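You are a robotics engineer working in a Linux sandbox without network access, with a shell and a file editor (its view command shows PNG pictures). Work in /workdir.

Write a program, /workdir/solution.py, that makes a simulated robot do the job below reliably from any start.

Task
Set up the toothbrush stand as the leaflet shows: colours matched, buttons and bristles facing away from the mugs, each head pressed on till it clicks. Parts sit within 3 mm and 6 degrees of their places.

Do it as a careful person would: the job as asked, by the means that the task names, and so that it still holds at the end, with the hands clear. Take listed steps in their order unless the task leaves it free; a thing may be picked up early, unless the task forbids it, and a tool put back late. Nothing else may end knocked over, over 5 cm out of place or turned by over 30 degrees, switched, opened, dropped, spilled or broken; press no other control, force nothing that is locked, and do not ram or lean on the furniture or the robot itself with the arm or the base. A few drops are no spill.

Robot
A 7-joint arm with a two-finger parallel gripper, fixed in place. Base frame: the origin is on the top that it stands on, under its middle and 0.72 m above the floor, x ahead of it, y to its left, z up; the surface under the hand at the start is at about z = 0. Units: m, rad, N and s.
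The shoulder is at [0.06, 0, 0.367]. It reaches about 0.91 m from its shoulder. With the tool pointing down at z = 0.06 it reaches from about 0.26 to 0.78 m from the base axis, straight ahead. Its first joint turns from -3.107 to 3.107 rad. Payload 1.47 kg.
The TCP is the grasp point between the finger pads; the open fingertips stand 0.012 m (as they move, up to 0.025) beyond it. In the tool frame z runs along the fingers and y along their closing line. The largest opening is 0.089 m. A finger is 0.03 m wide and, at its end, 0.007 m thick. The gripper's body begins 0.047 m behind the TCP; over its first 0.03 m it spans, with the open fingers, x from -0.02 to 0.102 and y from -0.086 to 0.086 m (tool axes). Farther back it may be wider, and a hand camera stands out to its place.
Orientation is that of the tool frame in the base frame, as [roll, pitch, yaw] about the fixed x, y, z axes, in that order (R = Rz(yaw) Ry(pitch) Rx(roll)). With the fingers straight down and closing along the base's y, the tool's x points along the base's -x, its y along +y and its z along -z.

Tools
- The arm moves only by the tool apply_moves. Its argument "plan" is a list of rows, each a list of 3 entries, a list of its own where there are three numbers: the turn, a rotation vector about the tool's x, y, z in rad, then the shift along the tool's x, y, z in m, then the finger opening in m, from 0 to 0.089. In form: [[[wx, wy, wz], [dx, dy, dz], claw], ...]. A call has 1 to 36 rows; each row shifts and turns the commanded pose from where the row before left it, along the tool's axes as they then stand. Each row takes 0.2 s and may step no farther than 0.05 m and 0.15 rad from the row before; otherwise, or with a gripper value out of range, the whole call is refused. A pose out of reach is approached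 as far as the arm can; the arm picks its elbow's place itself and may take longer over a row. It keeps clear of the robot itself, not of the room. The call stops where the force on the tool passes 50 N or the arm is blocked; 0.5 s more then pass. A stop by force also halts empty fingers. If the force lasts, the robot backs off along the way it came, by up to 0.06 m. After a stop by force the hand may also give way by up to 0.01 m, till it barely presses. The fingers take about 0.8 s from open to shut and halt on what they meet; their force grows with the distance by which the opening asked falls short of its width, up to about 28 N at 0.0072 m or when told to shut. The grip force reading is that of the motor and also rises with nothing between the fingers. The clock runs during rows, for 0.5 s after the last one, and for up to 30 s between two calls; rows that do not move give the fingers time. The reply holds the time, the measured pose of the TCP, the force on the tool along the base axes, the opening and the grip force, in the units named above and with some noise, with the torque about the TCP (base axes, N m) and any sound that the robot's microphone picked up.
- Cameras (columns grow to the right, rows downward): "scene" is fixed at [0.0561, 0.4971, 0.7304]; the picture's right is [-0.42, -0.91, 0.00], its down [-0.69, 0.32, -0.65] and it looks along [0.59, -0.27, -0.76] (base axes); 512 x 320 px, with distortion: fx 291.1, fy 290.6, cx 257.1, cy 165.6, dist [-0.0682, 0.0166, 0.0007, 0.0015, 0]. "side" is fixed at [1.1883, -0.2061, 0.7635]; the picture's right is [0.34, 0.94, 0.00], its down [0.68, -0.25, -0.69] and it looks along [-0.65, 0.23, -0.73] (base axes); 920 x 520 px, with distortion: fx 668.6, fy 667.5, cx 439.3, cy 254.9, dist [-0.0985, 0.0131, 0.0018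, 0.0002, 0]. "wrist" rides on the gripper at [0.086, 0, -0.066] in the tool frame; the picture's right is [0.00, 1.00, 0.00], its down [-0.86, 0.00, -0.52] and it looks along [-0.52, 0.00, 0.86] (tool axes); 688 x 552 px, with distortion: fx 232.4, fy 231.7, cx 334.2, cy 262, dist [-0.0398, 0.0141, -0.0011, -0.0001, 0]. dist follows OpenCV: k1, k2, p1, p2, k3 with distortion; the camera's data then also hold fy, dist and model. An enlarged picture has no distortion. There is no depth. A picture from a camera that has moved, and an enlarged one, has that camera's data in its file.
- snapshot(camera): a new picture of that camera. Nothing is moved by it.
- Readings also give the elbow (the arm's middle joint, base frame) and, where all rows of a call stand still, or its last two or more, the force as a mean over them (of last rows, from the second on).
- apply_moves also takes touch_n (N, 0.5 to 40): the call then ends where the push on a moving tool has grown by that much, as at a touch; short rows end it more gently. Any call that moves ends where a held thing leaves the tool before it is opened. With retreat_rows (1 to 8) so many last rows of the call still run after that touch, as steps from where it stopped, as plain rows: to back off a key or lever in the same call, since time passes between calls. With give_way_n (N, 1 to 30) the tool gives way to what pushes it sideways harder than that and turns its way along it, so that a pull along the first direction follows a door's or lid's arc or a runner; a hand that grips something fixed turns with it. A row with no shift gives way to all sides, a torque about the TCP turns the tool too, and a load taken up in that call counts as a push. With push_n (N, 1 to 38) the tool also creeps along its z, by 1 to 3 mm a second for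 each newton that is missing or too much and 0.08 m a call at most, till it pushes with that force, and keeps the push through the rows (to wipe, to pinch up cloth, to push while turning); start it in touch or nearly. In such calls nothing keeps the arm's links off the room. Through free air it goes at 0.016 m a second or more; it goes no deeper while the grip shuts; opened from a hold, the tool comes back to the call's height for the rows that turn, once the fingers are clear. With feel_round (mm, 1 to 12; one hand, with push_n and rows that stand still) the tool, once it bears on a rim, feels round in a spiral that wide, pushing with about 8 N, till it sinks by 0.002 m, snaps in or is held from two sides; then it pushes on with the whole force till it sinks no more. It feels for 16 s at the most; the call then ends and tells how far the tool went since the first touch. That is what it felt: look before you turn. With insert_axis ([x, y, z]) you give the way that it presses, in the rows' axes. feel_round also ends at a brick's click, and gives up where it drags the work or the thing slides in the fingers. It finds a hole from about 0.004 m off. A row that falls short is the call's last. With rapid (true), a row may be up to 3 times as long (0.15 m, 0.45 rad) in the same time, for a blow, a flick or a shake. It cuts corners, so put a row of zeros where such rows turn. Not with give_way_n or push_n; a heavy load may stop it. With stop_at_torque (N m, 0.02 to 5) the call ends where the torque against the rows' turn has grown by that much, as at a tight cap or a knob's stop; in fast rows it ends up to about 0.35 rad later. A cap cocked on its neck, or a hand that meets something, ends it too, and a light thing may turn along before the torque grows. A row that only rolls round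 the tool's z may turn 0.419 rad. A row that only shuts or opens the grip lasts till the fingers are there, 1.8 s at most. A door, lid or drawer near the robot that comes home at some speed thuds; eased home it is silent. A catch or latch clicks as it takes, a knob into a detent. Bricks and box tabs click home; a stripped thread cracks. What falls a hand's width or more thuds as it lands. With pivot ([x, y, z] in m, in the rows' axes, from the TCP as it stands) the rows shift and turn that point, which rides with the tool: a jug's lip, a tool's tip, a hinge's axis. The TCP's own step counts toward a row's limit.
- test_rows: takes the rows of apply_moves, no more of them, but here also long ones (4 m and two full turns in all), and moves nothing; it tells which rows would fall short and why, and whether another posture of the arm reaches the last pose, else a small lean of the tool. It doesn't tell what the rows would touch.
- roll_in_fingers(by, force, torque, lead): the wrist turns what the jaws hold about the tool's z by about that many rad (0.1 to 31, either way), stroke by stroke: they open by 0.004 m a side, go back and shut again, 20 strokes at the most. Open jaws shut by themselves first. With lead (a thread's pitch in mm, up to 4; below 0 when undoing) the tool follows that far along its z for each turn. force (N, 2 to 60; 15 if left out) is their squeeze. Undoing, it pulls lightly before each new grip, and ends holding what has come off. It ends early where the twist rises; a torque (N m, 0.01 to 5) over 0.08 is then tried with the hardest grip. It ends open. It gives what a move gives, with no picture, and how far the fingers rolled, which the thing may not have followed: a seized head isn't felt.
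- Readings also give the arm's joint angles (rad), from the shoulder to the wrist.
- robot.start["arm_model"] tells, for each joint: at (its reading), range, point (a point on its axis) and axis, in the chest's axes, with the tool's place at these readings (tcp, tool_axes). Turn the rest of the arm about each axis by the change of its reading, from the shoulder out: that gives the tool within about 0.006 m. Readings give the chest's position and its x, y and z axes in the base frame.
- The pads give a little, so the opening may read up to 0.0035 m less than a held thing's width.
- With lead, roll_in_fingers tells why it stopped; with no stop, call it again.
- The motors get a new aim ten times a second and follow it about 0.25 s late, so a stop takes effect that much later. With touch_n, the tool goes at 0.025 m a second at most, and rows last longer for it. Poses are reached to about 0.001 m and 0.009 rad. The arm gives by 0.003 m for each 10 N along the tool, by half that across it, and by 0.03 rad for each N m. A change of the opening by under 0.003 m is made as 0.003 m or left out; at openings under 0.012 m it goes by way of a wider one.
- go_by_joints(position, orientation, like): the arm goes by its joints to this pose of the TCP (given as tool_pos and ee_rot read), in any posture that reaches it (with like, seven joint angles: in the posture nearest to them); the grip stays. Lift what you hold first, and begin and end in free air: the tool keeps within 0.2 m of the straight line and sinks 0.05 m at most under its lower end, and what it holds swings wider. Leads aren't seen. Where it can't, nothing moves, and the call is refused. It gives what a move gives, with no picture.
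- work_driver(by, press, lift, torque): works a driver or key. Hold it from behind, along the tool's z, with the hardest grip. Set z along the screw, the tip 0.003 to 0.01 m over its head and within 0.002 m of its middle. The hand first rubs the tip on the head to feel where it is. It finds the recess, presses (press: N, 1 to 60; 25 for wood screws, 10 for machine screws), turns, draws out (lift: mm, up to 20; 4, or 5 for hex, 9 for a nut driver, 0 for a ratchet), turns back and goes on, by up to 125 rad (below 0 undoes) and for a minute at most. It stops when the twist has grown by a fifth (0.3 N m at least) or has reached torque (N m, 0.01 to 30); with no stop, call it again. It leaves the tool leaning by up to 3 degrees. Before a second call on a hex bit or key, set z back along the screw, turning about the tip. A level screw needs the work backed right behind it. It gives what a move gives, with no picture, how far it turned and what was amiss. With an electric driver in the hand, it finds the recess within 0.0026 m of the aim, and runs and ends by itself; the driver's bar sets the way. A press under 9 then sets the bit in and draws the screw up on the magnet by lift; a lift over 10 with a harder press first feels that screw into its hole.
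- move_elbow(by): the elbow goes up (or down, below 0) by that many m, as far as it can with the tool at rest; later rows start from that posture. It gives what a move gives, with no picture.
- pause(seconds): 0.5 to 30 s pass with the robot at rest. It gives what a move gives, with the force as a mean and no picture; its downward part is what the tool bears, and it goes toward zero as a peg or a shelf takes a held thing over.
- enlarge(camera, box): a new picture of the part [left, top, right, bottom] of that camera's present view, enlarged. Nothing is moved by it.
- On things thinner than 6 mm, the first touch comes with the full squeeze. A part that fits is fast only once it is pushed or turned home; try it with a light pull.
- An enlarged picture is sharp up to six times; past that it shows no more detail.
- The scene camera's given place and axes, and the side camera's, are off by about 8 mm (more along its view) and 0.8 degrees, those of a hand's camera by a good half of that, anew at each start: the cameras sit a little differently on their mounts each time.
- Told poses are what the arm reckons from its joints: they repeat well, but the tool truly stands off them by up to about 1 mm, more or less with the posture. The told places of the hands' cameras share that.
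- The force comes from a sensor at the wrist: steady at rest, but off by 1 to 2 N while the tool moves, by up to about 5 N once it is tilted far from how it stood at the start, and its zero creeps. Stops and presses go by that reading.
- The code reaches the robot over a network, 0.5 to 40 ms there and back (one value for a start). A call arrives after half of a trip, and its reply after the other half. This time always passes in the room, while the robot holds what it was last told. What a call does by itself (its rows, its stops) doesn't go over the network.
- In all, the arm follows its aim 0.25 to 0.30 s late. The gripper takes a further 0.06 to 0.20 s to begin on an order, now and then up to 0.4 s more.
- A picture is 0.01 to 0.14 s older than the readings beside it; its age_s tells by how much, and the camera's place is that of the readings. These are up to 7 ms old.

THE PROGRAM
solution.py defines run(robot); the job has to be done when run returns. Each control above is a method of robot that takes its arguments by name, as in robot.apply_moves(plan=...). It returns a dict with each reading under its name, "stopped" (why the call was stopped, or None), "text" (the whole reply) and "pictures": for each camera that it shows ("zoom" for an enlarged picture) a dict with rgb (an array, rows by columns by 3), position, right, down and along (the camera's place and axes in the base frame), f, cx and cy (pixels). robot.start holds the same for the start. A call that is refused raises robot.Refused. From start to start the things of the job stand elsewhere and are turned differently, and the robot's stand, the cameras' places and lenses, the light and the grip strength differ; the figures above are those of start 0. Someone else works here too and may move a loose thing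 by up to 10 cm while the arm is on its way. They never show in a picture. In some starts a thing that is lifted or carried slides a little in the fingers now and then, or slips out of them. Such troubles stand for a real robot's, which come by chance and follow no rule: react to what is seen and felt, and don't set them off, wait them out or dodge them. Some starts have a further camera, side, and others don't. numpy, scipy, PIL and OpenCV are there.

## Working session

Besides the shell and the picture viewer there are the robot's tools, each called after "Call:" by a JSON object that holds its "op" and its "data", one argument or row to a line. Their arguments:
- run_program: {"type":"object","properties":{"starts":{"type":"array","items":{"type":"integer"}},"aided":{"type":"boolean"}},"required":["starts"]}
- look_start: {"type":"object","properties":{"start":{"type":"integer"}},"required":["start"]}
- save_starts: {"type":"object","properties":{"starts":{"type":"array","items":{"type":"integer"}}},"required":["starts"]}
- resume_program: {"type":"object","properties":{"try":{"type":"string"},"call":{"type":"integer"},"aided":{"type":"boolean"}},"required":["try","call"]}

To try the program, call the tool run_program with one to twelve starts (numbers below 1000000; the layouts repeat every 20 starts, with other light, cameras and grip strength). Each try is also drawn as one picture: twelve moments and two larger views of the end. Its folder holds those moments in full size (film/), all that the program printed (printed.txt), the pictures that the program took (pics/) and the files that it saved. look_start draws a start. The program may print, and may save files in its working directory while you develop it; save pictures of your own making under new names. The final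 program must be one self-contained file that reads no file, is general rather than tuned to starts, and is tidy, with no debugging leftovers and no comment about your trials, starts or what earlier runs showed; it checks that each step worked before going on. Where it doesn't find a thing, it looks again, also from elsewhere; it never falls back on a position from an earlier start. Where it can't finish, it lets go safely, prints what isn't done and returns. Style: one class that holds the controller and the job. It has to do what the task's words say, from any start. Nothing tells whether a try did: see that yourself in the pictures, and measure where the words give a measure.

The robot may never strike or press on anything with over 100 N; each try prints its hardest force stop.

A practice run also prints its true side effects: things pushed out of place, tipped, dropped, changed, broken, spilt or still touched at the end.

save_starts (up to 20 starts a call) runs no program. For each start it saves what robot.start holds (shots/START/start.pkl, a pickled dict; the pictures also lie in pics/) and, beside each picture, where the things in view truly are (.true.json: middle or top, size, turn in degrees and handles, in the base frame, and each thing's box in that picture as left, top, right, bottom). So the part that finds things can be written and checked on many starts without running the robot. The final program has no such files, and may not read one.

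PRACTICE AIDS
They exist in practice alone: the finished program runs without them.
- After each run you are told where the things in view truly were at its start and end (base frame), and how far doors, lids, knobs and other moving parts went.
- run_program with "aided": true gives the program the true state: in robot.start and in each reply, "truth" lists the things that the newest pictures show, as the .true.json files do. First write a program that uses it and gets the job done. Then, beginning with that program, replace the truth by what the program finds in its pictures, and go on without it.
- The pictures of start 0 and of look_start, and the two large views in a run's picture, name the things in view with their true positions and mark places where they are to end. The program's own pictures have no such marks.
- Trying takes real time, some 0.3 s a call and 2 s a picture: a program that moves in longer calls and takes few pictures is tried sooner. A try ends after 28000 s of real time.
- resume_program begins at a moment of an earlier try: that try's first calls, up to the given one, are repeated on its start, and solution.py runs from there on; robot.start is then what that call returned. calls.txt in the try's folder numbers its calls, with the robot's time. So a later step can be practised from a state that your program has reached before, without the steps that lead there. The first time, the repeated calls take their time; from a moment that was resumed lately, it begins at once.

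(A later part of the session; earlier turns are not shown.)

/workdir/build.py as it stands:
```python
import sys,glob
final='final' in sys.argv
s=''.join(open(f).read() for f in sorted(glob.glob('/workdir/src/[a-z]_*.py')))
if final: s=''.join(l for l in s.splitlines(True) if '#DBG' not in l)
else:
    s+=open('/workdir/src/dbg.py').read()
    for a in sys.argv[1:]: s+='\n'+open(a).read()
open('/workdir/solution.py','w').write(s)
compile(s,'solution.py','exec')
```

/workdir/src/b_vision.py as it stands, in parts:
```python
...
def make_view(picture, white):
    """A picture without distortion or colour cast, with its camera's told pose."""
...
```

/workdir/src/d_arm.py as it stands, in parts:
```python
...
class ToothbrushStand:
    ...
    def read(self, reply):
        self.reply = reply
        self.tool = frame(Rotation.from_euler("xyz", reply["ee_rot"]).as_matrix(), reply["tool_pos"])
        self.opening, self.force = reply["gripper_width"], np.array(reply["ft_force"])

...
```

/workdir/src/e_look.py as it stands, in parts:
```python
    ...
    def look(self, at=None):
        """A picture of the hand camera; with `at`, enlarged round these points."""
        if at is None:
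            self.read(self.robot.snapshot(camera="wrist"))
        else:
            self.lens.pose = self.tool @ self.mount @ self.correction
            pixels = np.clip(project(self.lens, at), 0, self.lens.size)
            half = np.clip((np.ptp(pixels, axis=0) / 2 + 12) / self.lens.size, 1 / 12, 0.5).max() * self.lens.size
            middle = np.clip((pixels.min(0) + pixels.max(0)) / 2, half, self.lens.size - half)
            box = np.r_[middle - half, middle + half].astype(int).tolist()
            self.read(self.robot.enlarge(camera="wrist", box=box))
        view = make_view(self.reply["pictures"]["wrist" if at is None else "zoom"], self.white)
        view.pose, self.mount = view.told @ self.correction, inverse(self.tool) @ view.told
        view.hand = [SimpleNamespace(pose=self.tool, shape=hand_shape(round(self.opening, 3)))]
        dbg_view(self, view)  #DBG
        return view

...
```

```bash
cd /workdir && cat src/f_plan.py src/g_job.py src/z_run.py src/dbg.py
```

```text
    # Planning

    def part(self, kind, colour):
        return next(thing for thing in self.things if (thing.kind, thing.colour) == (kind, colour))

    def seats(self, thing):
        """The seats that a part may go to, each with its pose."""
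        def on_stand(x, y):
            return self.stand.pose @ frame(None, (x, y, 0))

        if thing.kind == "tube":
            return {"cup": on_stand(*CUP)}
        if thing.kind in ("mug", "handle"):
            return {thing.colour: on_stand(ROW[self.stand.colour.index(thing.colour)], PAD_Y * (thing.kind == "mug"))}
        taken = [other.seat for other in self.things if other.kind == thing.kind and other is not thing]
        seats = {}
        for colour in [thing.colour] if thing.colour else self.stand.colour:
            if colour not in taken and all(below.done for below in self.beneath(thing, colour)):
                pose = self.part("handle", colour).pose @ frame(None, UP * (SHOULDER if thing.kind == "ring" else NECK))
                seats[colour] = pose @ upright(0, 0, 0, yaw_of(self.stand.pose) - yaw_of(pose))
        return seats

    def beneath(self, thing, seat):
        """The parts that a ring or a head sits on."""
        kinds = {"ring": ("handle",), "head": ("handle", "ring")}.get(thing.kind, ())
        return [self.part(kind, seat) for kind in kinds if seat]

    def goals(self, thing, seats):
        """Each of the seats with each pose that the part may have there."""
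        spins = {"mug": range(0, 360, 15), "ring": range(0, 360, 15), "tube": (0, 180)}.get(thing.kind, (0,))
        return [(seat, pose @ upright(0, 0, 0, spin * DEG)) for seat, pose in seats.items() for spin in spins]

    def reach_costs(self, poses, rise):
        """For each pose, the arm's strain there and `rise` above, and the places of its joints."""
        _, places, strain = self.postures([*poses, *(raised(pose, rise) for pose in poses)])
        return strain.reshape(2, -1).max(0), places[:len(poses)]

    def room_cost(self, pose, places, opening, points):
        room = min(self.hand_room([pose, raised(pose, 0.03)], opening, points),
                   self.arm_room(places[None], points) - 5 * MM)
        return 3 * max(0, 1 - room / (14 * MM)) ** 2 if room > 2 * MM else np.inf

    def plan(self, thing, goals):
        """The cheapest way to take the part and set it down at one of the goals, or None."""
        width, _, depth = GRIPS[thing.kind]
        points = self.obstacles(thing, *self.beneath(thing, thing.seat))
        around = {seat: self.obstacles(thing, *self.beneath(thing, seat)) for seat in {seat for seat, _ in goals}}
        costs, grasps = grasps_on(thing.kind, thing.colour)
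        strain, places = self.reach_costs(thing.pose @ grasps, 0.06)
        best = SimpleNamespace(thing=None, cost=12)
        for k in np.argsort(costs + strain) if goals else ():
            cost, pick = costs[k] + strain[k], thing.pose @ grasps[k]
            if cost < best.cost - 0.1:
                cost += self.room_cost(pick, places[k], width + 16 * MM, points)
            if cost >= best.cost - 0.1:
                continue
            tools = [pose @ grasps[k] for _, pose in goals]
            totals, joints = self.reach_costs(tools, 0.045)
            totals += cost + np.array([0.05 * abs(self.wrist_turn(tool) - self.wrist_turn(pick)) for tool in tools])
            for i in np.argsort(totals):
                if totals[i] < best.cost:
                    seat, goal = goals[i]
                    total = totals[i] + self.room_cost(tools[i], joints[i], width + 8 * MM, around[seat])
                    if total < best.cost:
                        best = SimpleNamespace(thing=thing, grasp=grasps[k], width=width, depth=depth,
                                               seat=seat, goal=goal, cost=total)
        return best if best.thing else None

    def choose(self, todo):
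        """The next move among these parts: the one that is cheap and leaves the others cheap."""
        def outlook(plan):
            thing, before = plan.thing, (plan.thing.pose, plan.thing.seat)
            thing.pose, thing.seat = plan.goal, plan.seat
            rest = [self.plan(other, self.goals(other, self.seats(other))) for other in todo if other is not thing]
            thing.pose, thing.seat = before
            return 1.2 * plan.cost + sum(later.cost if later else 12 for later in rest)

        plans = [self.plan(thing, self.goals(thing, {seat: pose}))
                 for thing in todo for seat, pose in self.seats(thing).items()]
        return min(filter(None, plans), key=outlook, default=None)

    def free_spots(self, thing):
        """A few roomy places on the mat, in easy reach."""
        feet = self.floor[abs(np.linalg.norm((self.floor - self.pivots[0])[:, :2], axis=1) - 0.55) < 0.17]
        room = cKDTree(self.obstacles(thing)[:, :2]).query(feet[:, :2])[0]
        scores = (room > 0.035) * (1 + np.minimum(room, 0.07) - 0.1 * np.linalg.norm(feet - thing.pose[:3, 3], axis=1))
        return feet[peaks(scores, feet, 0.05, 4)]

    def plan_aside(self, thing):
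        """A way to stand the part on a free spot of the mat, facing about as it will have to."""
        spots = [upright(*spot, yaw_of(self.stand.pose)) for spot in self.free_spots(thing)]
        return self.plan(thing, [goal for spot in spots for goal in self.goals(thing, {None: spot})])

    def make_way(self, thing):
        """For a part that can't be set in one move: a move that brings it, or else a neighbour, to a free spot."""
        loose = [other for other in self.others(self.stand) if not other.done and other.tries < TRIES]
        loose.sort(key=lambda other: np.linalg.norm(other.pose[:3, 3] - thing.pose[:3, 3]))
        return next(filter(None, map(self.plan_aside, loose[:3])), None)

    # Handling

    def check_round(self):
        """Look whether the parts in view are still in their places; returns those that are not."""
        view = self.look()
        gone = [thing for thing in self.others(self.stand, self.held) if is_gone(view, thing, self.others(thing))]
        for thing in gone:
            dbg('GONE', thing.name, show(thing.pose))  #DBG
            self.forget(thing)
        for thing in gone:
            self.search(thing, [view], near=thing.last)
        return gone

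    @staticmethod
    def forget(thing):
        thing.last, thing.pose, thing.seat, thing.done = thing.pose[:3, 3], None, None, False

    def close_up(self, thing):
        return self.look(carry(thing.pose, skin_of(thing.kind, thing.colour) * [1.3, 1.3, 1]))

    def sight(self, thing, closely):
        """Fit a part that is to be taken to an enlarged picture; returns how far it was off, as shift and turn."""
        before, others = thing.pose, self.others(thing)
        view = self.close_up(thing)
        sigma = SEATED if thing.seat else STANDING * (0.3 if closely else 1)
        if not closely:
            fit([view], thing, sigma * [1, 1, 1, 1, 1, 0], others)
            best_spin([view], thing, others)
        score = fit([view], thing, sigma, others)
        period = {"mug": 1e-6, "ring": 1e-6, "tube": np.pi}.get(thing.kind, 2 * np.pi)
        spin = yaw_of(inverse(before) @ thing.pose)
        thing.pose = thing.pose @ upright(0, 0, 0, wrap(spin, period) - spin)
        dbg('sight', thing.name, round(score, 2), round(support([view], thing, others), 2), show(thing.pose), dbg_diff(thing.pose, before)); dbg_draw(view, [thing], others, 'sight')  #DBG
        if score < 0.45:
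            self.forget(thing)
            raise Setback(f"the {thing.name} is not where it was")
        return np.linalg.norm(thing.pose[:3, 3] - before[:3, 3]), np.linalg.norm(turn_between(before, thing.pose))

    def above(self, thing, tool):
        """The tool pose raised till the fingertips are well over the part."""
        tips = carry(tool, [(x, 0, 0.026) for x in (-0.015, 0.015)])[:, 2].min()
        return raised(tool, max(0.045, skin(thing)[:, 2].max() + 0.02 - tips))

    def pick(self, plan):
        """Take the part and lift it; False if things stand otherwise than the plan took them to."""
        thing = plan.thing
        self.grip = plan.width + 16 * MM
        self.travel(self.above(thing, thing.pose @ plan.grasp))
        if self.check_round():
            return False
        shift, spin = self.sight(thing, closely=False)
        if shift > 5 * MM or spin > 6 * DEG:
            return False
        tool = thing.pose @ plan.grasp
        if self.move(self.above(thing, tool), tool, step=4 * MM, touch_n=5):
            raise Setback(f"the hand met something on its way down to the {thing.name}")
        self.sight(thing, closely=True)
        tool = thing.pose @ plan.grasp
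        if np.linalg.norm(tool[:3, 3] - self.tool[:3, 3]) > MM or np.linalg.norm(turn_between(self.tool, tool)) > 2 * DEG:
            self.move(tool, step=2 * MM)
        self.set_grip(plan.width - 5 * MM if thing.kind == "tube" else 0)
        self.held, self.in_hand = thing, inverse(self.tool) @ thing.pose
        lift = 0.035 if thing.kind == "head" else 0.022 + ENTRY[thing.kind] * bool(thing.seat)
        thing.seat = None
        if not self.holds() or abs(self.opening - plan.width) > 5 * MM:
            raise Setback(f"the fingers did not close on the {thing.name} as they should")
        self.move(raised(self.tool, lift), step=6 * MM)
        self.see_load(plan)
        return True

    def holds(self):
        return self.reply["gripper_force"] > 3 and self.opening > self.grip + 0.8 * MM

    def see_load(self, plan):
        """Measure how the held part sits in the fingers; it may have slid or swung."""
        thing = self.held
        thing.pose = self.tool @ self.in_hand
        if not self.holds():
            raise Setback(f"the {thing.name} slipped out of the fingers")
        view, others = self.close_up(thing), self.others(thing)
        about = self.tool @ frame(None, (0, 0, fingertip(self.opening) - plan.depth))
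        sigma = np.array([MM, 0.7 * MM, 3 * MM, 1.5 * DEG, 3 * DEG, 5 * DEG * (thing.kind in ("handle", "head"))])
        if thing.kind == "tube":
            sigma[[1, 3]] = 0.1 * MM, 0.1 * DEG
        best, best_pose = 0, None
        for slide, swing in product((0, 4, 8, 14), (0, -6, 6, -13, 13)):
            thing.pose = raised(twisted(self.tool @ self.in_hand, np.array([0, 0, 0, 0, swing * DEG, 0]), about), -slide * MM)
            score = fit([view], thing, sigma, others, about, reach=(4 if slide or swing else 2) * MM)
            score += support([view], thing, others) - 0.1 * bool(slide or swing)
            if score >= best:
                best, best_pose = score, thing.pose
            if best > 1.3:
                break
        thing.pose = best_pose
        dbg('load', thing.name, round(best, 2), show(thing.pose), 'change', dbg_diff(inverse(self.tool) @ thing.pose, self.in_hand)); dbg_draw(view, [thing], others, 'load')  #DBG
        self.in_hand = inverse(self.tool) @ thing.pose

    def see_seat(self, thing, seat):
        """Fit what takes the part to an enlarged picture."""
        if thing.kind in ("ring", "head"):
            target, sigma = self.part("handle", seat), SEATED
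            view = self.look(skin(target)[skin_of("handle", seat)[:, 2] > 0.05])
        else:
            target, sigma = self.stand, STEADY
            view = self.look(skin(target)[np.linalg.norm(skin(target) - thing.pose[:3, 3], axis=1) < 0.13])
        before = target.pose  #DBG
        score = fit([view], target, sigma, self.others(target), reach=2.5 * MM)
        dbg('seat', target.name, round(score, 2), round(support([view], target, self.others(target)), 2), show(target.pose), 'change', dbg_diff(target.pose, before)); dbg_draw(view, [target], self.others(target), 'seat')  #DBG

    def goal_of(self, plan):
        """Where the part is to stand, by the latest fit of its seat."""
        if not plan.seat:
            return plan.goal
        pose = self.seats(plan.thing)[plan.seat]
        return pose @ upright(0, 0, 0, yaw_of(plan.goal) - yaw_of(pose) if plan.thing.kind != "head" else 0)

    def put(self, plan):
        """Bring the held part to its goal, feel that it is down, and let go."""
        thing, entry = plan.thing, ENTRY[plan.thing.kind] * bool(plan.seat)

        def tool(height):
            return raised(self.goal_of(plan), height) @ inverse(self.in_hand)

        def gap():
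            return (self.tool @ self.in_hand)[2, 3] - self.goal_of(plan)[2, 3]

        self.travel(tool(entry + 0.022))
        self.see_load(plan)
        for nudge in np.array([(0, 0), (0, 0), (1, 0), (-1, 0), (0, 1), (0, -1)]) * MM:
            self.move(tool(entry + 6 * MM), step=4 * MM)
            if plan.seat:
                thing.pose = self.tool @ self.in_hand
                self.see_seat(thing, plan.seat)
            self.see_load(plan)
            aside = self.tool[:3, :2] @ nudge * [1, 1, 0]
            self.move(shifted(tool(entry + 3 * MM), aside), step=2 * MM)
            self.move(shifted(tool(entry - 1.5 * MM), aside), step=MM, touch_n=4)
            dbg('entry', dbg_diff(self.tool, tool(entry)))  #DBG
            if not self.reply["stopped"]:
                self.move(shifted(tool(-3 * MM), aside), step=MM, touch_n=4)
            dbg('down', dbg_diff(self.tool, tool(0)))  #DBG
            if gap() > 1.5 * MM:
                self.see_load(plan)
            if gap() < (entry - 4 * MM if thing.kind == "head" and plan.seat else 2.5 * MM):
                break
        else:
            raise Setback(f"the {thing.name} does not go in")
        clicked = thing.kind == "head" and plan.seat and self.press(tool(0))
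        self.let_go()
        thing.pose, thing.seat = self.goal_of(plan), plan.seat
        self.move(self.above(thing, self.tool), step=0.01)
        if plan.seat:
            thing.done = self.sits_right(thing, thing.pose) and (clicked or thing.kind != "head")

    def press(self, tool):
        """Push the head home in short strokes, each from straight above; True once it has clicked."""
        for force in (8, 12, 16, 20, 25, 30, 35, 40):
            self.move(raised(tool, -2 * MM - force * 0.35 * MM), step=MM, touch_n=force)
            dbg('press', force, dbg_diff(self.tool, tool))  #DBG
            if "snap" in self.reply["text"] or "click" in self.reply["text"]:
                return True
        return False

    def let_go(self):
        self.set_grip(max(self.opening, GRIPS[self.held.kind][0]) + 8 * MM)
        self.held.pose, self.held = self.tool @ self.in_hand, None

    def sits_right(self, thing, goal):
        """Fit a part that was set down to an enlarged picture and compare it with its goal."""
        view, others = self.close_up(thing), self.others(thing)
        score = fit([view], thing, SEATED * [1, 1, 2, 1, 1, 1], others, reach=3 * MM)
        dbg('placed', thing.name, round(score, 2), round(support([view], thing, others), 2), show(thing.pose), dbg_diff(thing.pose, goal)); dbg_draw(view, [thing], others, 'placed')  #DBG
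        miss = turn_between(goal, thing.pose) * [1, 1, thing.kind not in ("mug", "ring")]
        return np.linalg.norm(thing.pose[:3, 3] - goal[:3, 3]) < 2.5 * MM and np.linalg.norm(miss) < 4 * DEG

    # The job

    def recover(self):
        """After a setback: open the fingers if they hold nothing, and go straight up."""
        if self.held:
            thing, lost = self.held, not self.holds()
            if not lost:
                self.move(raised(self.tool, -0.2), step=3 * MM, touch_n=4)
            self.let_go()
            self.forget(thing)
        self.move(raised(self.tool, max(0, 0.27 - self.tool[2, 3])), step=0.015)

    def find(self, thing):
        """Look for a part round where it was last, from several sides."""
        centre = thing.last if thing.last is not None else self.stand.pose[:3, 3]
        views = []
        for wrist_turn in (0, -1.3, 1.3):
            goal = self.viewpoint(centre * [1, 1, 0], wrist_turn, 0, 0.36)
            if self.route(goal):
                self.travel(goal)
                views.append(self.look())
        if not self.search(thing, views):
            thing.tries = TRIES

    def step(self, kind):
        """Set all parts of one kind."""
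        plan = None
        while todo := [thing for thing in self.things if thing.kind == kind and not thing.done and thing.tries < TRIES]:
            try:
                if lost := [thing for thing in self.things if thing.pose is None and thing.tries < TRIES]:
                    lost[0].tries += 1
                    self.find(lost[0])
                    continue
                plan = self.choose(todo) or self.make_way(todo[0])
                if plan is None:
                    dbg('NOPLAN', [thing.name for thing in todo])  #DBG
                    return
                dbg('PLAN', plan.thing.name, plan.seat, round(plan.cost, 1), dbg_grasp(plan.grasp))  #DBG
                plan.thing.tries += 1
                if self.pick(plan):
                    self.put(plan)
            except Setback as setback:
                print(setback)
                dbg('SETBACK', setback)  #DBG
                self.recover()

    def run(self):
        self.survey()
        for kind in ("mug", "tube", "handle", "ring", "head"):
            self.step(kind)
        self.move(raised(self.tool, 0.06))
        print("not done:", [thing.name for thing in self.things if not thing.done])

def run(robot):
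    ToothbrushStand(robot).run()

import pickle, time, os
np.set_printoptions(precision=4, suppress=True, linewidth=170)
_S = SimpleNamespace(job=None, n=0, t0=time.time())
def show(p):
    return 'None' if p is None else f"({p[0,3]*1e3:.1f},{p[1,3]*1e3:.1f},{p[2,3]*1e3:.1f}) yaw {yaw_of(p)/DEG:.1f} tilt {tilt_of(p)/DEG:.1f}"
def _log(*a):
    with open('log.txt', 'a') as f: print(f"[{_S.job.reply['clock'] if _S.job else 0:.0f}|c{_S.n}]", *a, file=f)
def dbg(*a): _log(*a)
def dbg2(*a): _log('  .', *a)
def dbg_reply(job, rows, options):
    _S.job = job; _S.n += 1; r = job.reply
    extra = [l for l in r['text'].split('\n') if l.split(':')[0] not in ('clock','tool_pos','ee_rot','ft_force','moment','gripper_width','gripper_force','joint angles','elbow','chest position','chest axes') and not l.startswith('joints allow')]
    _log('  >', len(rows), options or '', r['tool_pos'], 'F', r['ft_force'], 'w', r['gripper_width'], r['gripper_force'], 'q', np.round(r['joint angles'], 1).tolist(), (r['stopped'] or '').replace('the force on the tool changed by as much as was asked; the commanded pose now lies on the row\'s line, as far along as the tool got','TOUCH'), *[e for e in extra if e != r['stopped'] and not e.startswith('mean force')])
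def dbg_view(job, view):
    _S.job = job; _S.n += 1; view.n = _S.n; _S.k = getattr(_S, 'k', -1) + 1
    rec = dict(n=_S.n, k=_S.k, tool=job.tool, mount=job.mount, cor=job.correction, white=job.white, opening=job.opening, in_hand=job.in_hand, clutter=job.clutter if _S.k % 20 == 11 else None,
               held=None if job.held is None else [t is job.held for t in job.things].index(True), stand=job.stand and job.stand.pose,
               things=[(t.kind, t.colour, t.pose, t.seat, t.done) for t in job.things])
    with open('states.pkl', 'ab') as f: pickle.dump(rec, f)
def dbg_save(name, *items):
    def slim(x):
        if isinstance(x, list): return [slim(y) for y in x]
        if hasattr(x, 'lab'): return SimpleNamespace(told=x.told, tool=x.tool)
        return x
    pickle.dump([slim(i) for i in items], open(name + '.pkl', 'wb'))
def dbg_draw(view, things, others=(), tag=''):
    im = (cv2.cvtColor(view.lab, cv2.COLOR_Lab2BGR) * 255).clip(0, 255).astype(np.uint8)
    for t in things:
        if t.pose is None: continue
        l = outline(view, t, [o for o in others if o is not t], count=110)
        for p in l.pixels: cv2.circle(im, tuple(np.round(p * 16).astype(int)), 10, (0, 0, 255), -1, cv2.LINE_AA, 4)
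    im = im[::-1, ::-1].copy(); cv2.putText(im, f'{view.n} {tag}', (4, 20), 0, 0.7, (0, 255, 255), 2)
    cv2.imwrite(f'd{view.n:03d}.jpg', im, [cv2.IMWRITE_JPEG_QUALITY, 88])
def dbg_diff(a, b):
    return f"d{((a[:3,3]-b[:3,3])*1e3).round(1).tolist()} r{(turn_between(b, a)/DEG).round(1).tolist()}"
def dbg_grasp(g):
    return f"lean {-np.arcsin(g[2,0]):.1f} heading {(np.arctan2(g[1,1],g[0,1])/DEG-90)%360:.0f}"
```

```bash
cd /workdir && python3 build.py && ls runs; pgrep -af python
```

```text
002_start1
003_start15
004_start0
005_start0
006_start0
007_start0
007_start18
007_start3
008_start0
```

Call:
{"op": "run_program", "data": {
  "starts": [0,21,42]
}}

```text
start 0: the program crashed; ended at 7 s after 4 calls; force stops 0; side effects: none; picture: runs/009_start0/film.png
truly, at the start (base frame, m): blue tooth mug middle [0.651, -0.332, 0.044], turned 136.0 degrees; blue toothbrush handle middle [0.279, 0.039, 0.084], turned 140.0 degrees; blue marker ring middle [0.605, -0.025, 0.013], turned 52.0 degrees; pink tooth mug middle [0.587, -0.268, 0.044], turned 136.0 degrees; pink toothbrush handle middle [0.223, 0.096, 0.084], turned 152.0 degrees; pink marker ring middle [0.751, -0.205, 0.013], turned 86.0 degrees; green tooth mug middle [0.718, -0.283, 0.044], turned 10.0 degrees; green toothbrush handle middle [0.339, 0.099, 0.084], turned 149.0 degrees; green marker ring middle [0.57, 0.013, 0.013], turned -138.0 degrees; yellow tooth mug middle [0.654, -0.201, 0.044], turned 133.0 degrees; yellow toothbrush handle middle [0.283, 0.156, 0.084], turned 118.0 degrees; yellow marker ring middle [0.595, 0.113, 0.013], turned -14.0 degrees; stand-up toothpaste middle [0.563, 0.171, 0.068], turned -18.0 degrees; brush head middle [0.8, -0.175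, 0.046], turned 156.0 degrees; brush head middle [0.758, -0.133, 0.046], turned 121.0 degrees; brush head middle [0.715, -0.09, 0.046], turned 149.0 degrees
truly, at the end (base frame, m): blue tooth mug middle [0.651, -0.332, 0.044], turned 136.0 degrees; blue toothbrush handle middle [0.279, 0.039, 0.084], turned 140.0 degrees; blue marker ring middle [0.605, -0.025, 0.013], turned 52.0 degrees; pink tooth mug middle [0.587, -0.268, 0.044], turned 136.0 degrees; pink toothbrush handle middle [0.223, 0.096, 0.084], turned 152.0 degrees; pink marker ring middle [0.751, -0.205, 0.013], turned 86.0 degrees; green tooth mug middle [0.718, -0.283, 0.044], turned 10.0 degrees; green toothbrush handle middle [0.339, 0.099, 0.084], turned 149.0 degrees; green marker ring middle [0.57, 0.013, 0.013], turned -138.0 degrees; yellow tooth mug middle [0.654, -0.201, 0.044], turned 133.0 degrees; yellow toothbrush handle middle [0.283, 0.156, 0.084], turned 118.0 degrees; yellow marker ring middle [0.595, 0.113, 0.013], turned -14.0 degrees; stand-up toothpaste middle [0.563, 0.171, 0.068], turned -18.0 degrees; brush head middle [0.8, -0.175, 0.046], turned 156.0 degrees; brush head middle [0.758, -0.133, 0.046], turned 121.0 degrees; brush head middle [0.715, -0.09, 0.046], turned 149.0 degrees
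Traceback (most recent call last):
  File "solution.py", line 1240, in run
    ToothbrushStand(robot).run()
    ~~~~~~~~~~~~~~~~~~~~~~~~~~^^
  File "solution.py", line 1233, in run
    self.survey()
    ~~~~~~~~~~~^^
  File "solution.py", line 850, in survey
    wide, close = [self.locate_stand()], []
                   ~~~~~~~~~~~~~~~~~^^
  File "solution.py", line 822, in locate_stand
    view = self.look()
  File "solution.py", line 792, in look
    self.read(self.robot.snapshot(camera="wrist"))
    ~~~~~~~~~^^^^^^^^^^^^^^^^^^^^^^^^^^^^^^^^^^^^^
  File "solution.py", line 635, in read
    self.tool = frame(Rotation.from_euler("xyz", reply["ee_rot"]).as_matrix(), reply["tool_pos"])
                                                 ~~~~~^^^^^^^^^^
KeyError: 'ee_rot'

start 21: the program crashed; ended at 6 s after 4 calls; force stops 0; side effects: none; picture: runs/009_start21/film.png
truly, at the start (base frame, m): blue tooth mug middle [0.632, -0.347, 0.044], turned 136.0 degrees; blue toothbrush handle middle [0.279, 0.039, 0.084], turned 140.0 degrees; blue marker ring middle [0.649, 0.064, 0.013], turned -145.0 degrees; pink tooth mug middle [0.581, -0.009, 0.044], turned 51.0 degrees; pink toothbrush handle middle [0.223, 0.096, 0.084], turned 152.0 degrees; pink marker ring middle [0.489, 0.096, 0.013], turned 50.0 degrees; green tooth mug middle [0.733, -0.254, 0.044], turned 9.0 degrees; green toothbrush handle middle [0.339, 0.099, 0.084], turned 149.0 degrees; green marker ring middle [0.579, 0.1, 0.013], turned -64.0 degrees; yellow tooth mug middle [0.654, -0.201, 0.044], turned 133.0 degrees; yellow toothbrush handle middle [0.283, 0.156, 0.084], turned 118.0 degrees; yellow marker ring middle [0.677, -0.112, 0.013], turned -71.0 degrees; stand-up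 toothpaste middle [0.415, 0.32, 0.068], turned 33.0 degrees; brush head middle [0.8, -0.175, 0.046], turned 156.0 degrees; brush head middle [0.758, -0.133, 0.046], turned 121.0 degrees; brush head middle [0.715, -0.09, 0.046], turned 149.0 degrees
truly, at the end (base frame, m): blue tooth mug middle [0.632, -0.347, 0.044], turned 136.0 degrees; blue toothbrush handle middle [0.279, 0.039, 0.084], turned 140.0 degrees; blue marker ring middle [0.649, 0.064, 0.013], turned -145.0 degrees; pink tooth mug middle [0.581, -0.009, 0.044], turned 51.0 degrees; pink toothbrush handle middle [0.223, 0.096, 0.084], turned 152.0 degrees; pink marker ring middle [0.489, 0.096, 0.013], turned 50.0 degrees; green tooth mug middle [0.733, -0.254, 0.044], turned 9.0 degrees; green toothbrush handle middle [0.339, 0.099, 0.084], turned 149.0 degrees; green marker ring middle [0.579, 0.1, 0.013], turned -64.0 degrees; yellow tooth mug middle [0.654, -0.201, 0.044], turned 133.0 degrees; yellow toothbrush handle middle [0.283, 0.156, 0.084], turned 118.0 degrees; yellow marker ring middle [0.677, -0.112, 0.013], turned -71.0 degrees; stand-up toothpaste middle [0.415, 0.32, 0.068], turned 33.0 degrees; brush head middle [0.8, -0.175, 0.046], turned 156.0 degrees; brush head middle [0.758, -0.133, 0.046], turned 121.0 degrees; brush head middle [0.715, -0.09, 0.046], turned 149.0 degrees
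Traceback (most recent call last):
  File "solution.py", line 1240, in run
    ToothbrushStand(robot).run()
    ~~~~~~~~~~~~~~~~~~~~~~~~~~^^
  File "solution.py", line 1233, in run
    self.survey()
    ~~~~~~~~~~~^^
  File "solution.py", line 850, in survey
    wide, close = [self.locate_stand()], []
                   ~~~~~~~~~~~~~~~~~^^
  File "solution.py", line 822, in locate_stand
    view = self.look()
  File "solution.py", line 792, in look
    self.read(self.robot.snapshot(camera="wrist"))
    ~~~~~~~~~^^^^^^^^^^^^^^^^^^^^^^^^^^^^^^^^^^^^^
  File "solution.py", line 635, in read
    self.tool = frame(Rotation.from_euler("xyz", reply["ee_rot"]).as_matrix(), reply["tool_pos"])
                                                 ~~~~~^^^^^^^^^^
KeyError: 'ee_rot'

start 42: the program crashed; ended at 6 s after 4 calls; force stops 0; side effects: none; picture: runs/009_start42/film.png
truly, at the start (base frame, m): blue tooth mug middle [0.237, -0.618, 0.044], turned 34.0 degrees; blue toothbrush handle middle [0.225, -0.07, 0.084], turned 95.0 degrees; blue marker ring middle [0.469, -0.2, 0.013], turned 63.0 degrees; pink tooth mug middle [0.456, -0.351, 0.044], turned -106.0 degrees; pink toothbrush handle middle [0.225, 0.01, 0.084], turned 107.0 degrees; pink marker ring middle [0.402, -0.452, 0.013], turned -168.0 degrees; green tooth mug middle [0.352, -0.601, 0.044], turned -24.0 degrees; green toothbrush handle middle [0.31, -0.07, 0.084], turned 104.0 degrees; green marker ring middle [0.481, -0.143, 0.013], turned -148.0 degrees; yellow tooth mug middle [0.32, -0.505, 0.044], turned 88.0 degrees; yellow toothbrush handle middle [0.31, 0.01, 0.084], turned 73.0 degrees; yellow marker ring middle [0.493, -0.284, 0.013], turned -104.0 degrees; stand-up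 toothpaste middle [0.382, -0.067, 0.068], turned -84.0 degrees; brush head middle [0.442, -0.589, 0.046], turned 111.0 degrees; brush head middle [0.442, -0.531, 0.046], turned 76.0 degrees; brush head middle [0.442, -0.47, 0.046], turned 104.0 degrees
truly, at the end (base frame, m): blue tooth mug middle [0.237, -0.618, 0.044], turned 34.0 degrees; blue toothbrush handle middle [0.225, -0.07, 0.084], turned 95.0 degrees; blue marker ring middle [0.469, -0.2, 0.013], turned 63.0 degrees; pink tooth mug middle [0.456, -0.351, 0.044], turned -106.0 degrees; pink toothbrush handle middle [0.225, 0.01, 0.084], turned 107.0 degrees; pink marker ring middle [0.402, -0.452, 0.013], turned -168.0 degrees; green tooth mug middle [0.352, -0.601, 0.044], turned -24.0 degrees; green toothbrush handle middle [0.31, -0.07, 0.084], turned 104.0 degrees; green marker ring middle [0.481, -0.143, 0.013], turned -148.0 degrees; yellow tooth mug middle [0.32, -0.505, 0.044], turned 88.0 degrees; yellow toothbrush handle middle [0.31, 0.01, 0.084], turned 73.0 degrees; yellow marker ring middle [0.493, -0.284, 0.013], turned -104.0 degrees; stand-up toothpaste middle [0.382, -0.067, 0.068], turned -84.0 degrees; brush head middle [0.442, -0.589, 0.046], turned 111.0 degrees; brush head middle [0.442, -0.531, 0.046], turned 76.0 degrees; brush head middle [0.442, -0.47, 0.046], turned 104.0 degrees
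Traceback (most recent call last):
  File "solution.py", line 1240, in run
    ToothbrushStand(robot).run()
    ~~~~~~~~~~~~~~~~~~~~~~~~~~^^
  File "solution.py", line 1233, in run
    self.survey()
    ~~~~~~~~~~~^^
  File "solution.py", line 850, in survey
    wide, close = [self.locate_stand()], []
                   ~~~~~~~~~~~~~~~~~^^
  File "solution.py", line 822, in locate_stand
    view = self.look()
  File "solution.py", line 792, in look
    self.read(self.robot.snapshot(camera="wrist"))
    ~~~~~~~~~^^^^^^^^^^^^^^^^^^^^^^^^^^^^^^^^^^^^^
  File "solution.py", line 635, in read
    self.tool = frame(Rotation.from_euler("xyz", reply["ee_rot"]).as_matrix(), reply["tool_pos"])
                                                 ~~~~~^^^^^^^^^^
KeyError: 'ee_rot'
```

```bash
cd /workdir && python3 - <<'E'
import re
p='src/e_look.py'; s=open(p).read()
s=s.replace('''            self.read(self.robot.snapshot(camera="wrist"))
''','''            picture = self.robot.snapshot(camera="wrist")["pictures"]["wrist"]
''')
s=s.replace('''            self.read(self.robot.enlarge(camera="wrist", box=box))
        view = make_view(self.reply["pictures"]["wrist" if at is None else "zoom"], self.white)
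''','''            picture = self.robot.enlarge(camera="wrist", box=box)["pictures"]["zoom"]
        view = make_view(picture, self.white)
''')
open(p,'w').write(s)
E
python3 build.py && python3 -c "import solution"
```

```text
(no output)
```

Call:
{"op": "run_program", "data": {
  "starts": [0]
}}

```text
start 0: the program ran to its end; ended at 1004 s after 539 calls; force stops 2, the hardest at 51 N; side effects: none; picture: runs/010_start0/film.png
truly, at the start (base frame, m): blue tooth mug middle [0.651, -0.332, 0.044], turned 136.0 degrees; blue toothbrush handle middle [0.279, 0.039, 0.084], turned 140.0 degrees; blue marker ring middle [0.605, -0.025, 0.013], turned 52.0 degrees; pink tooth mug middle [0.587, -0.268, 0.044], turned 136.0 degrees; pink toothbrush handle middle [0.223, 0.096, 0.084], turned 152.0 degrees; pink marker ring middle [0.751, -0.205, 0.013], turned 86.0 degrees; green tooth mug middle [0.718, -0.283, 0.044], turned 10.0 degrees; green toothbrush handle middle [0.339, 0.099, 0.084], turned 149.0 degrees; green marker ring middle [0.57, 0.013, 0.013], turned -138.0 degrees; yellow tooth mug middle [0.654, -0.201, 0.044], turned 133.0 degrees; yellow toothbrush handle middle [0.283, 0.156, 0.084], turned 118.0 degrees; yellow marker ring middle [0.595, 0.113, 0.013], turned -14.0 degrees; stand-up toothpaste middle [0.563, 0.171, 0.068], turned -18.0 degrees; brush head middle [0.8, -0.175, 0.046], turned 156.0 degrees; brush head middle [0.758, -0.133, 0.046], turned 121.0 degrees; brush head middle [0.715, -0.09, 0.046], turned 149.0 degrees
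truly, at the end (base frame, m): blue tooth mug middle [0.55, -0.178, 0.062], turned 138.0 degrees; blue toothbrush handle middle [0.596, -0.132, 0.102], turned 135.0 degrees; blue marker ring middle [0.596, -0.133, 0.153], turned 35.0 degrees; pink tooth mug middle [0.499, -0.129, 0.062], turned -178.0 degrees; pink toothbrush handle middle [0.546, -0.083, 0.102], turned 135.0 degrees; pink marker ring middle [0.546, -0.083, 0.153], turned 88.0 degrees; green tooth mug middle [0.451, -0.079, 0.062], turned 120.0 degrees; green toothbrush handle middle [0.497, -0.033, 0.102], turned 135.0 degrees; green marker ring middle [0.497, -0.034, 0.153], turned -142.0 degrees; yellow tooth mug middle [0.402, -0.029, 0.062], turned 148.0 degrees; yellow toothbrush handle middle [0.447, 0.017, 0.102], turned 135.0 degrees; yellow marker ring middle [0.595, 0.113, 0.013], turned -14.0 degrees; stand-up toothpaste middle [0.564, 0.17, 0.068], turned -19.0 degrees; brush head middle [0.566, -0.041, 0.017], turned 51.0 degrees; brush head middle [0.497, -0.031, 0.196], turned 171.0 degrees; brush head middle [0.562, 0.016, 0.02], turned -176.0 degrees
the fingers did not close on the tube as they should
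the fingers did not close on the tube as they should
the fingers did not close on the tube as they should
the fingers did not close on the tube as they should
the head is not where it was
the head is not where it was
the head is not where it was
not done: ['yellow ring', 'tube', 'head', 'head', 'head', 'head']
```

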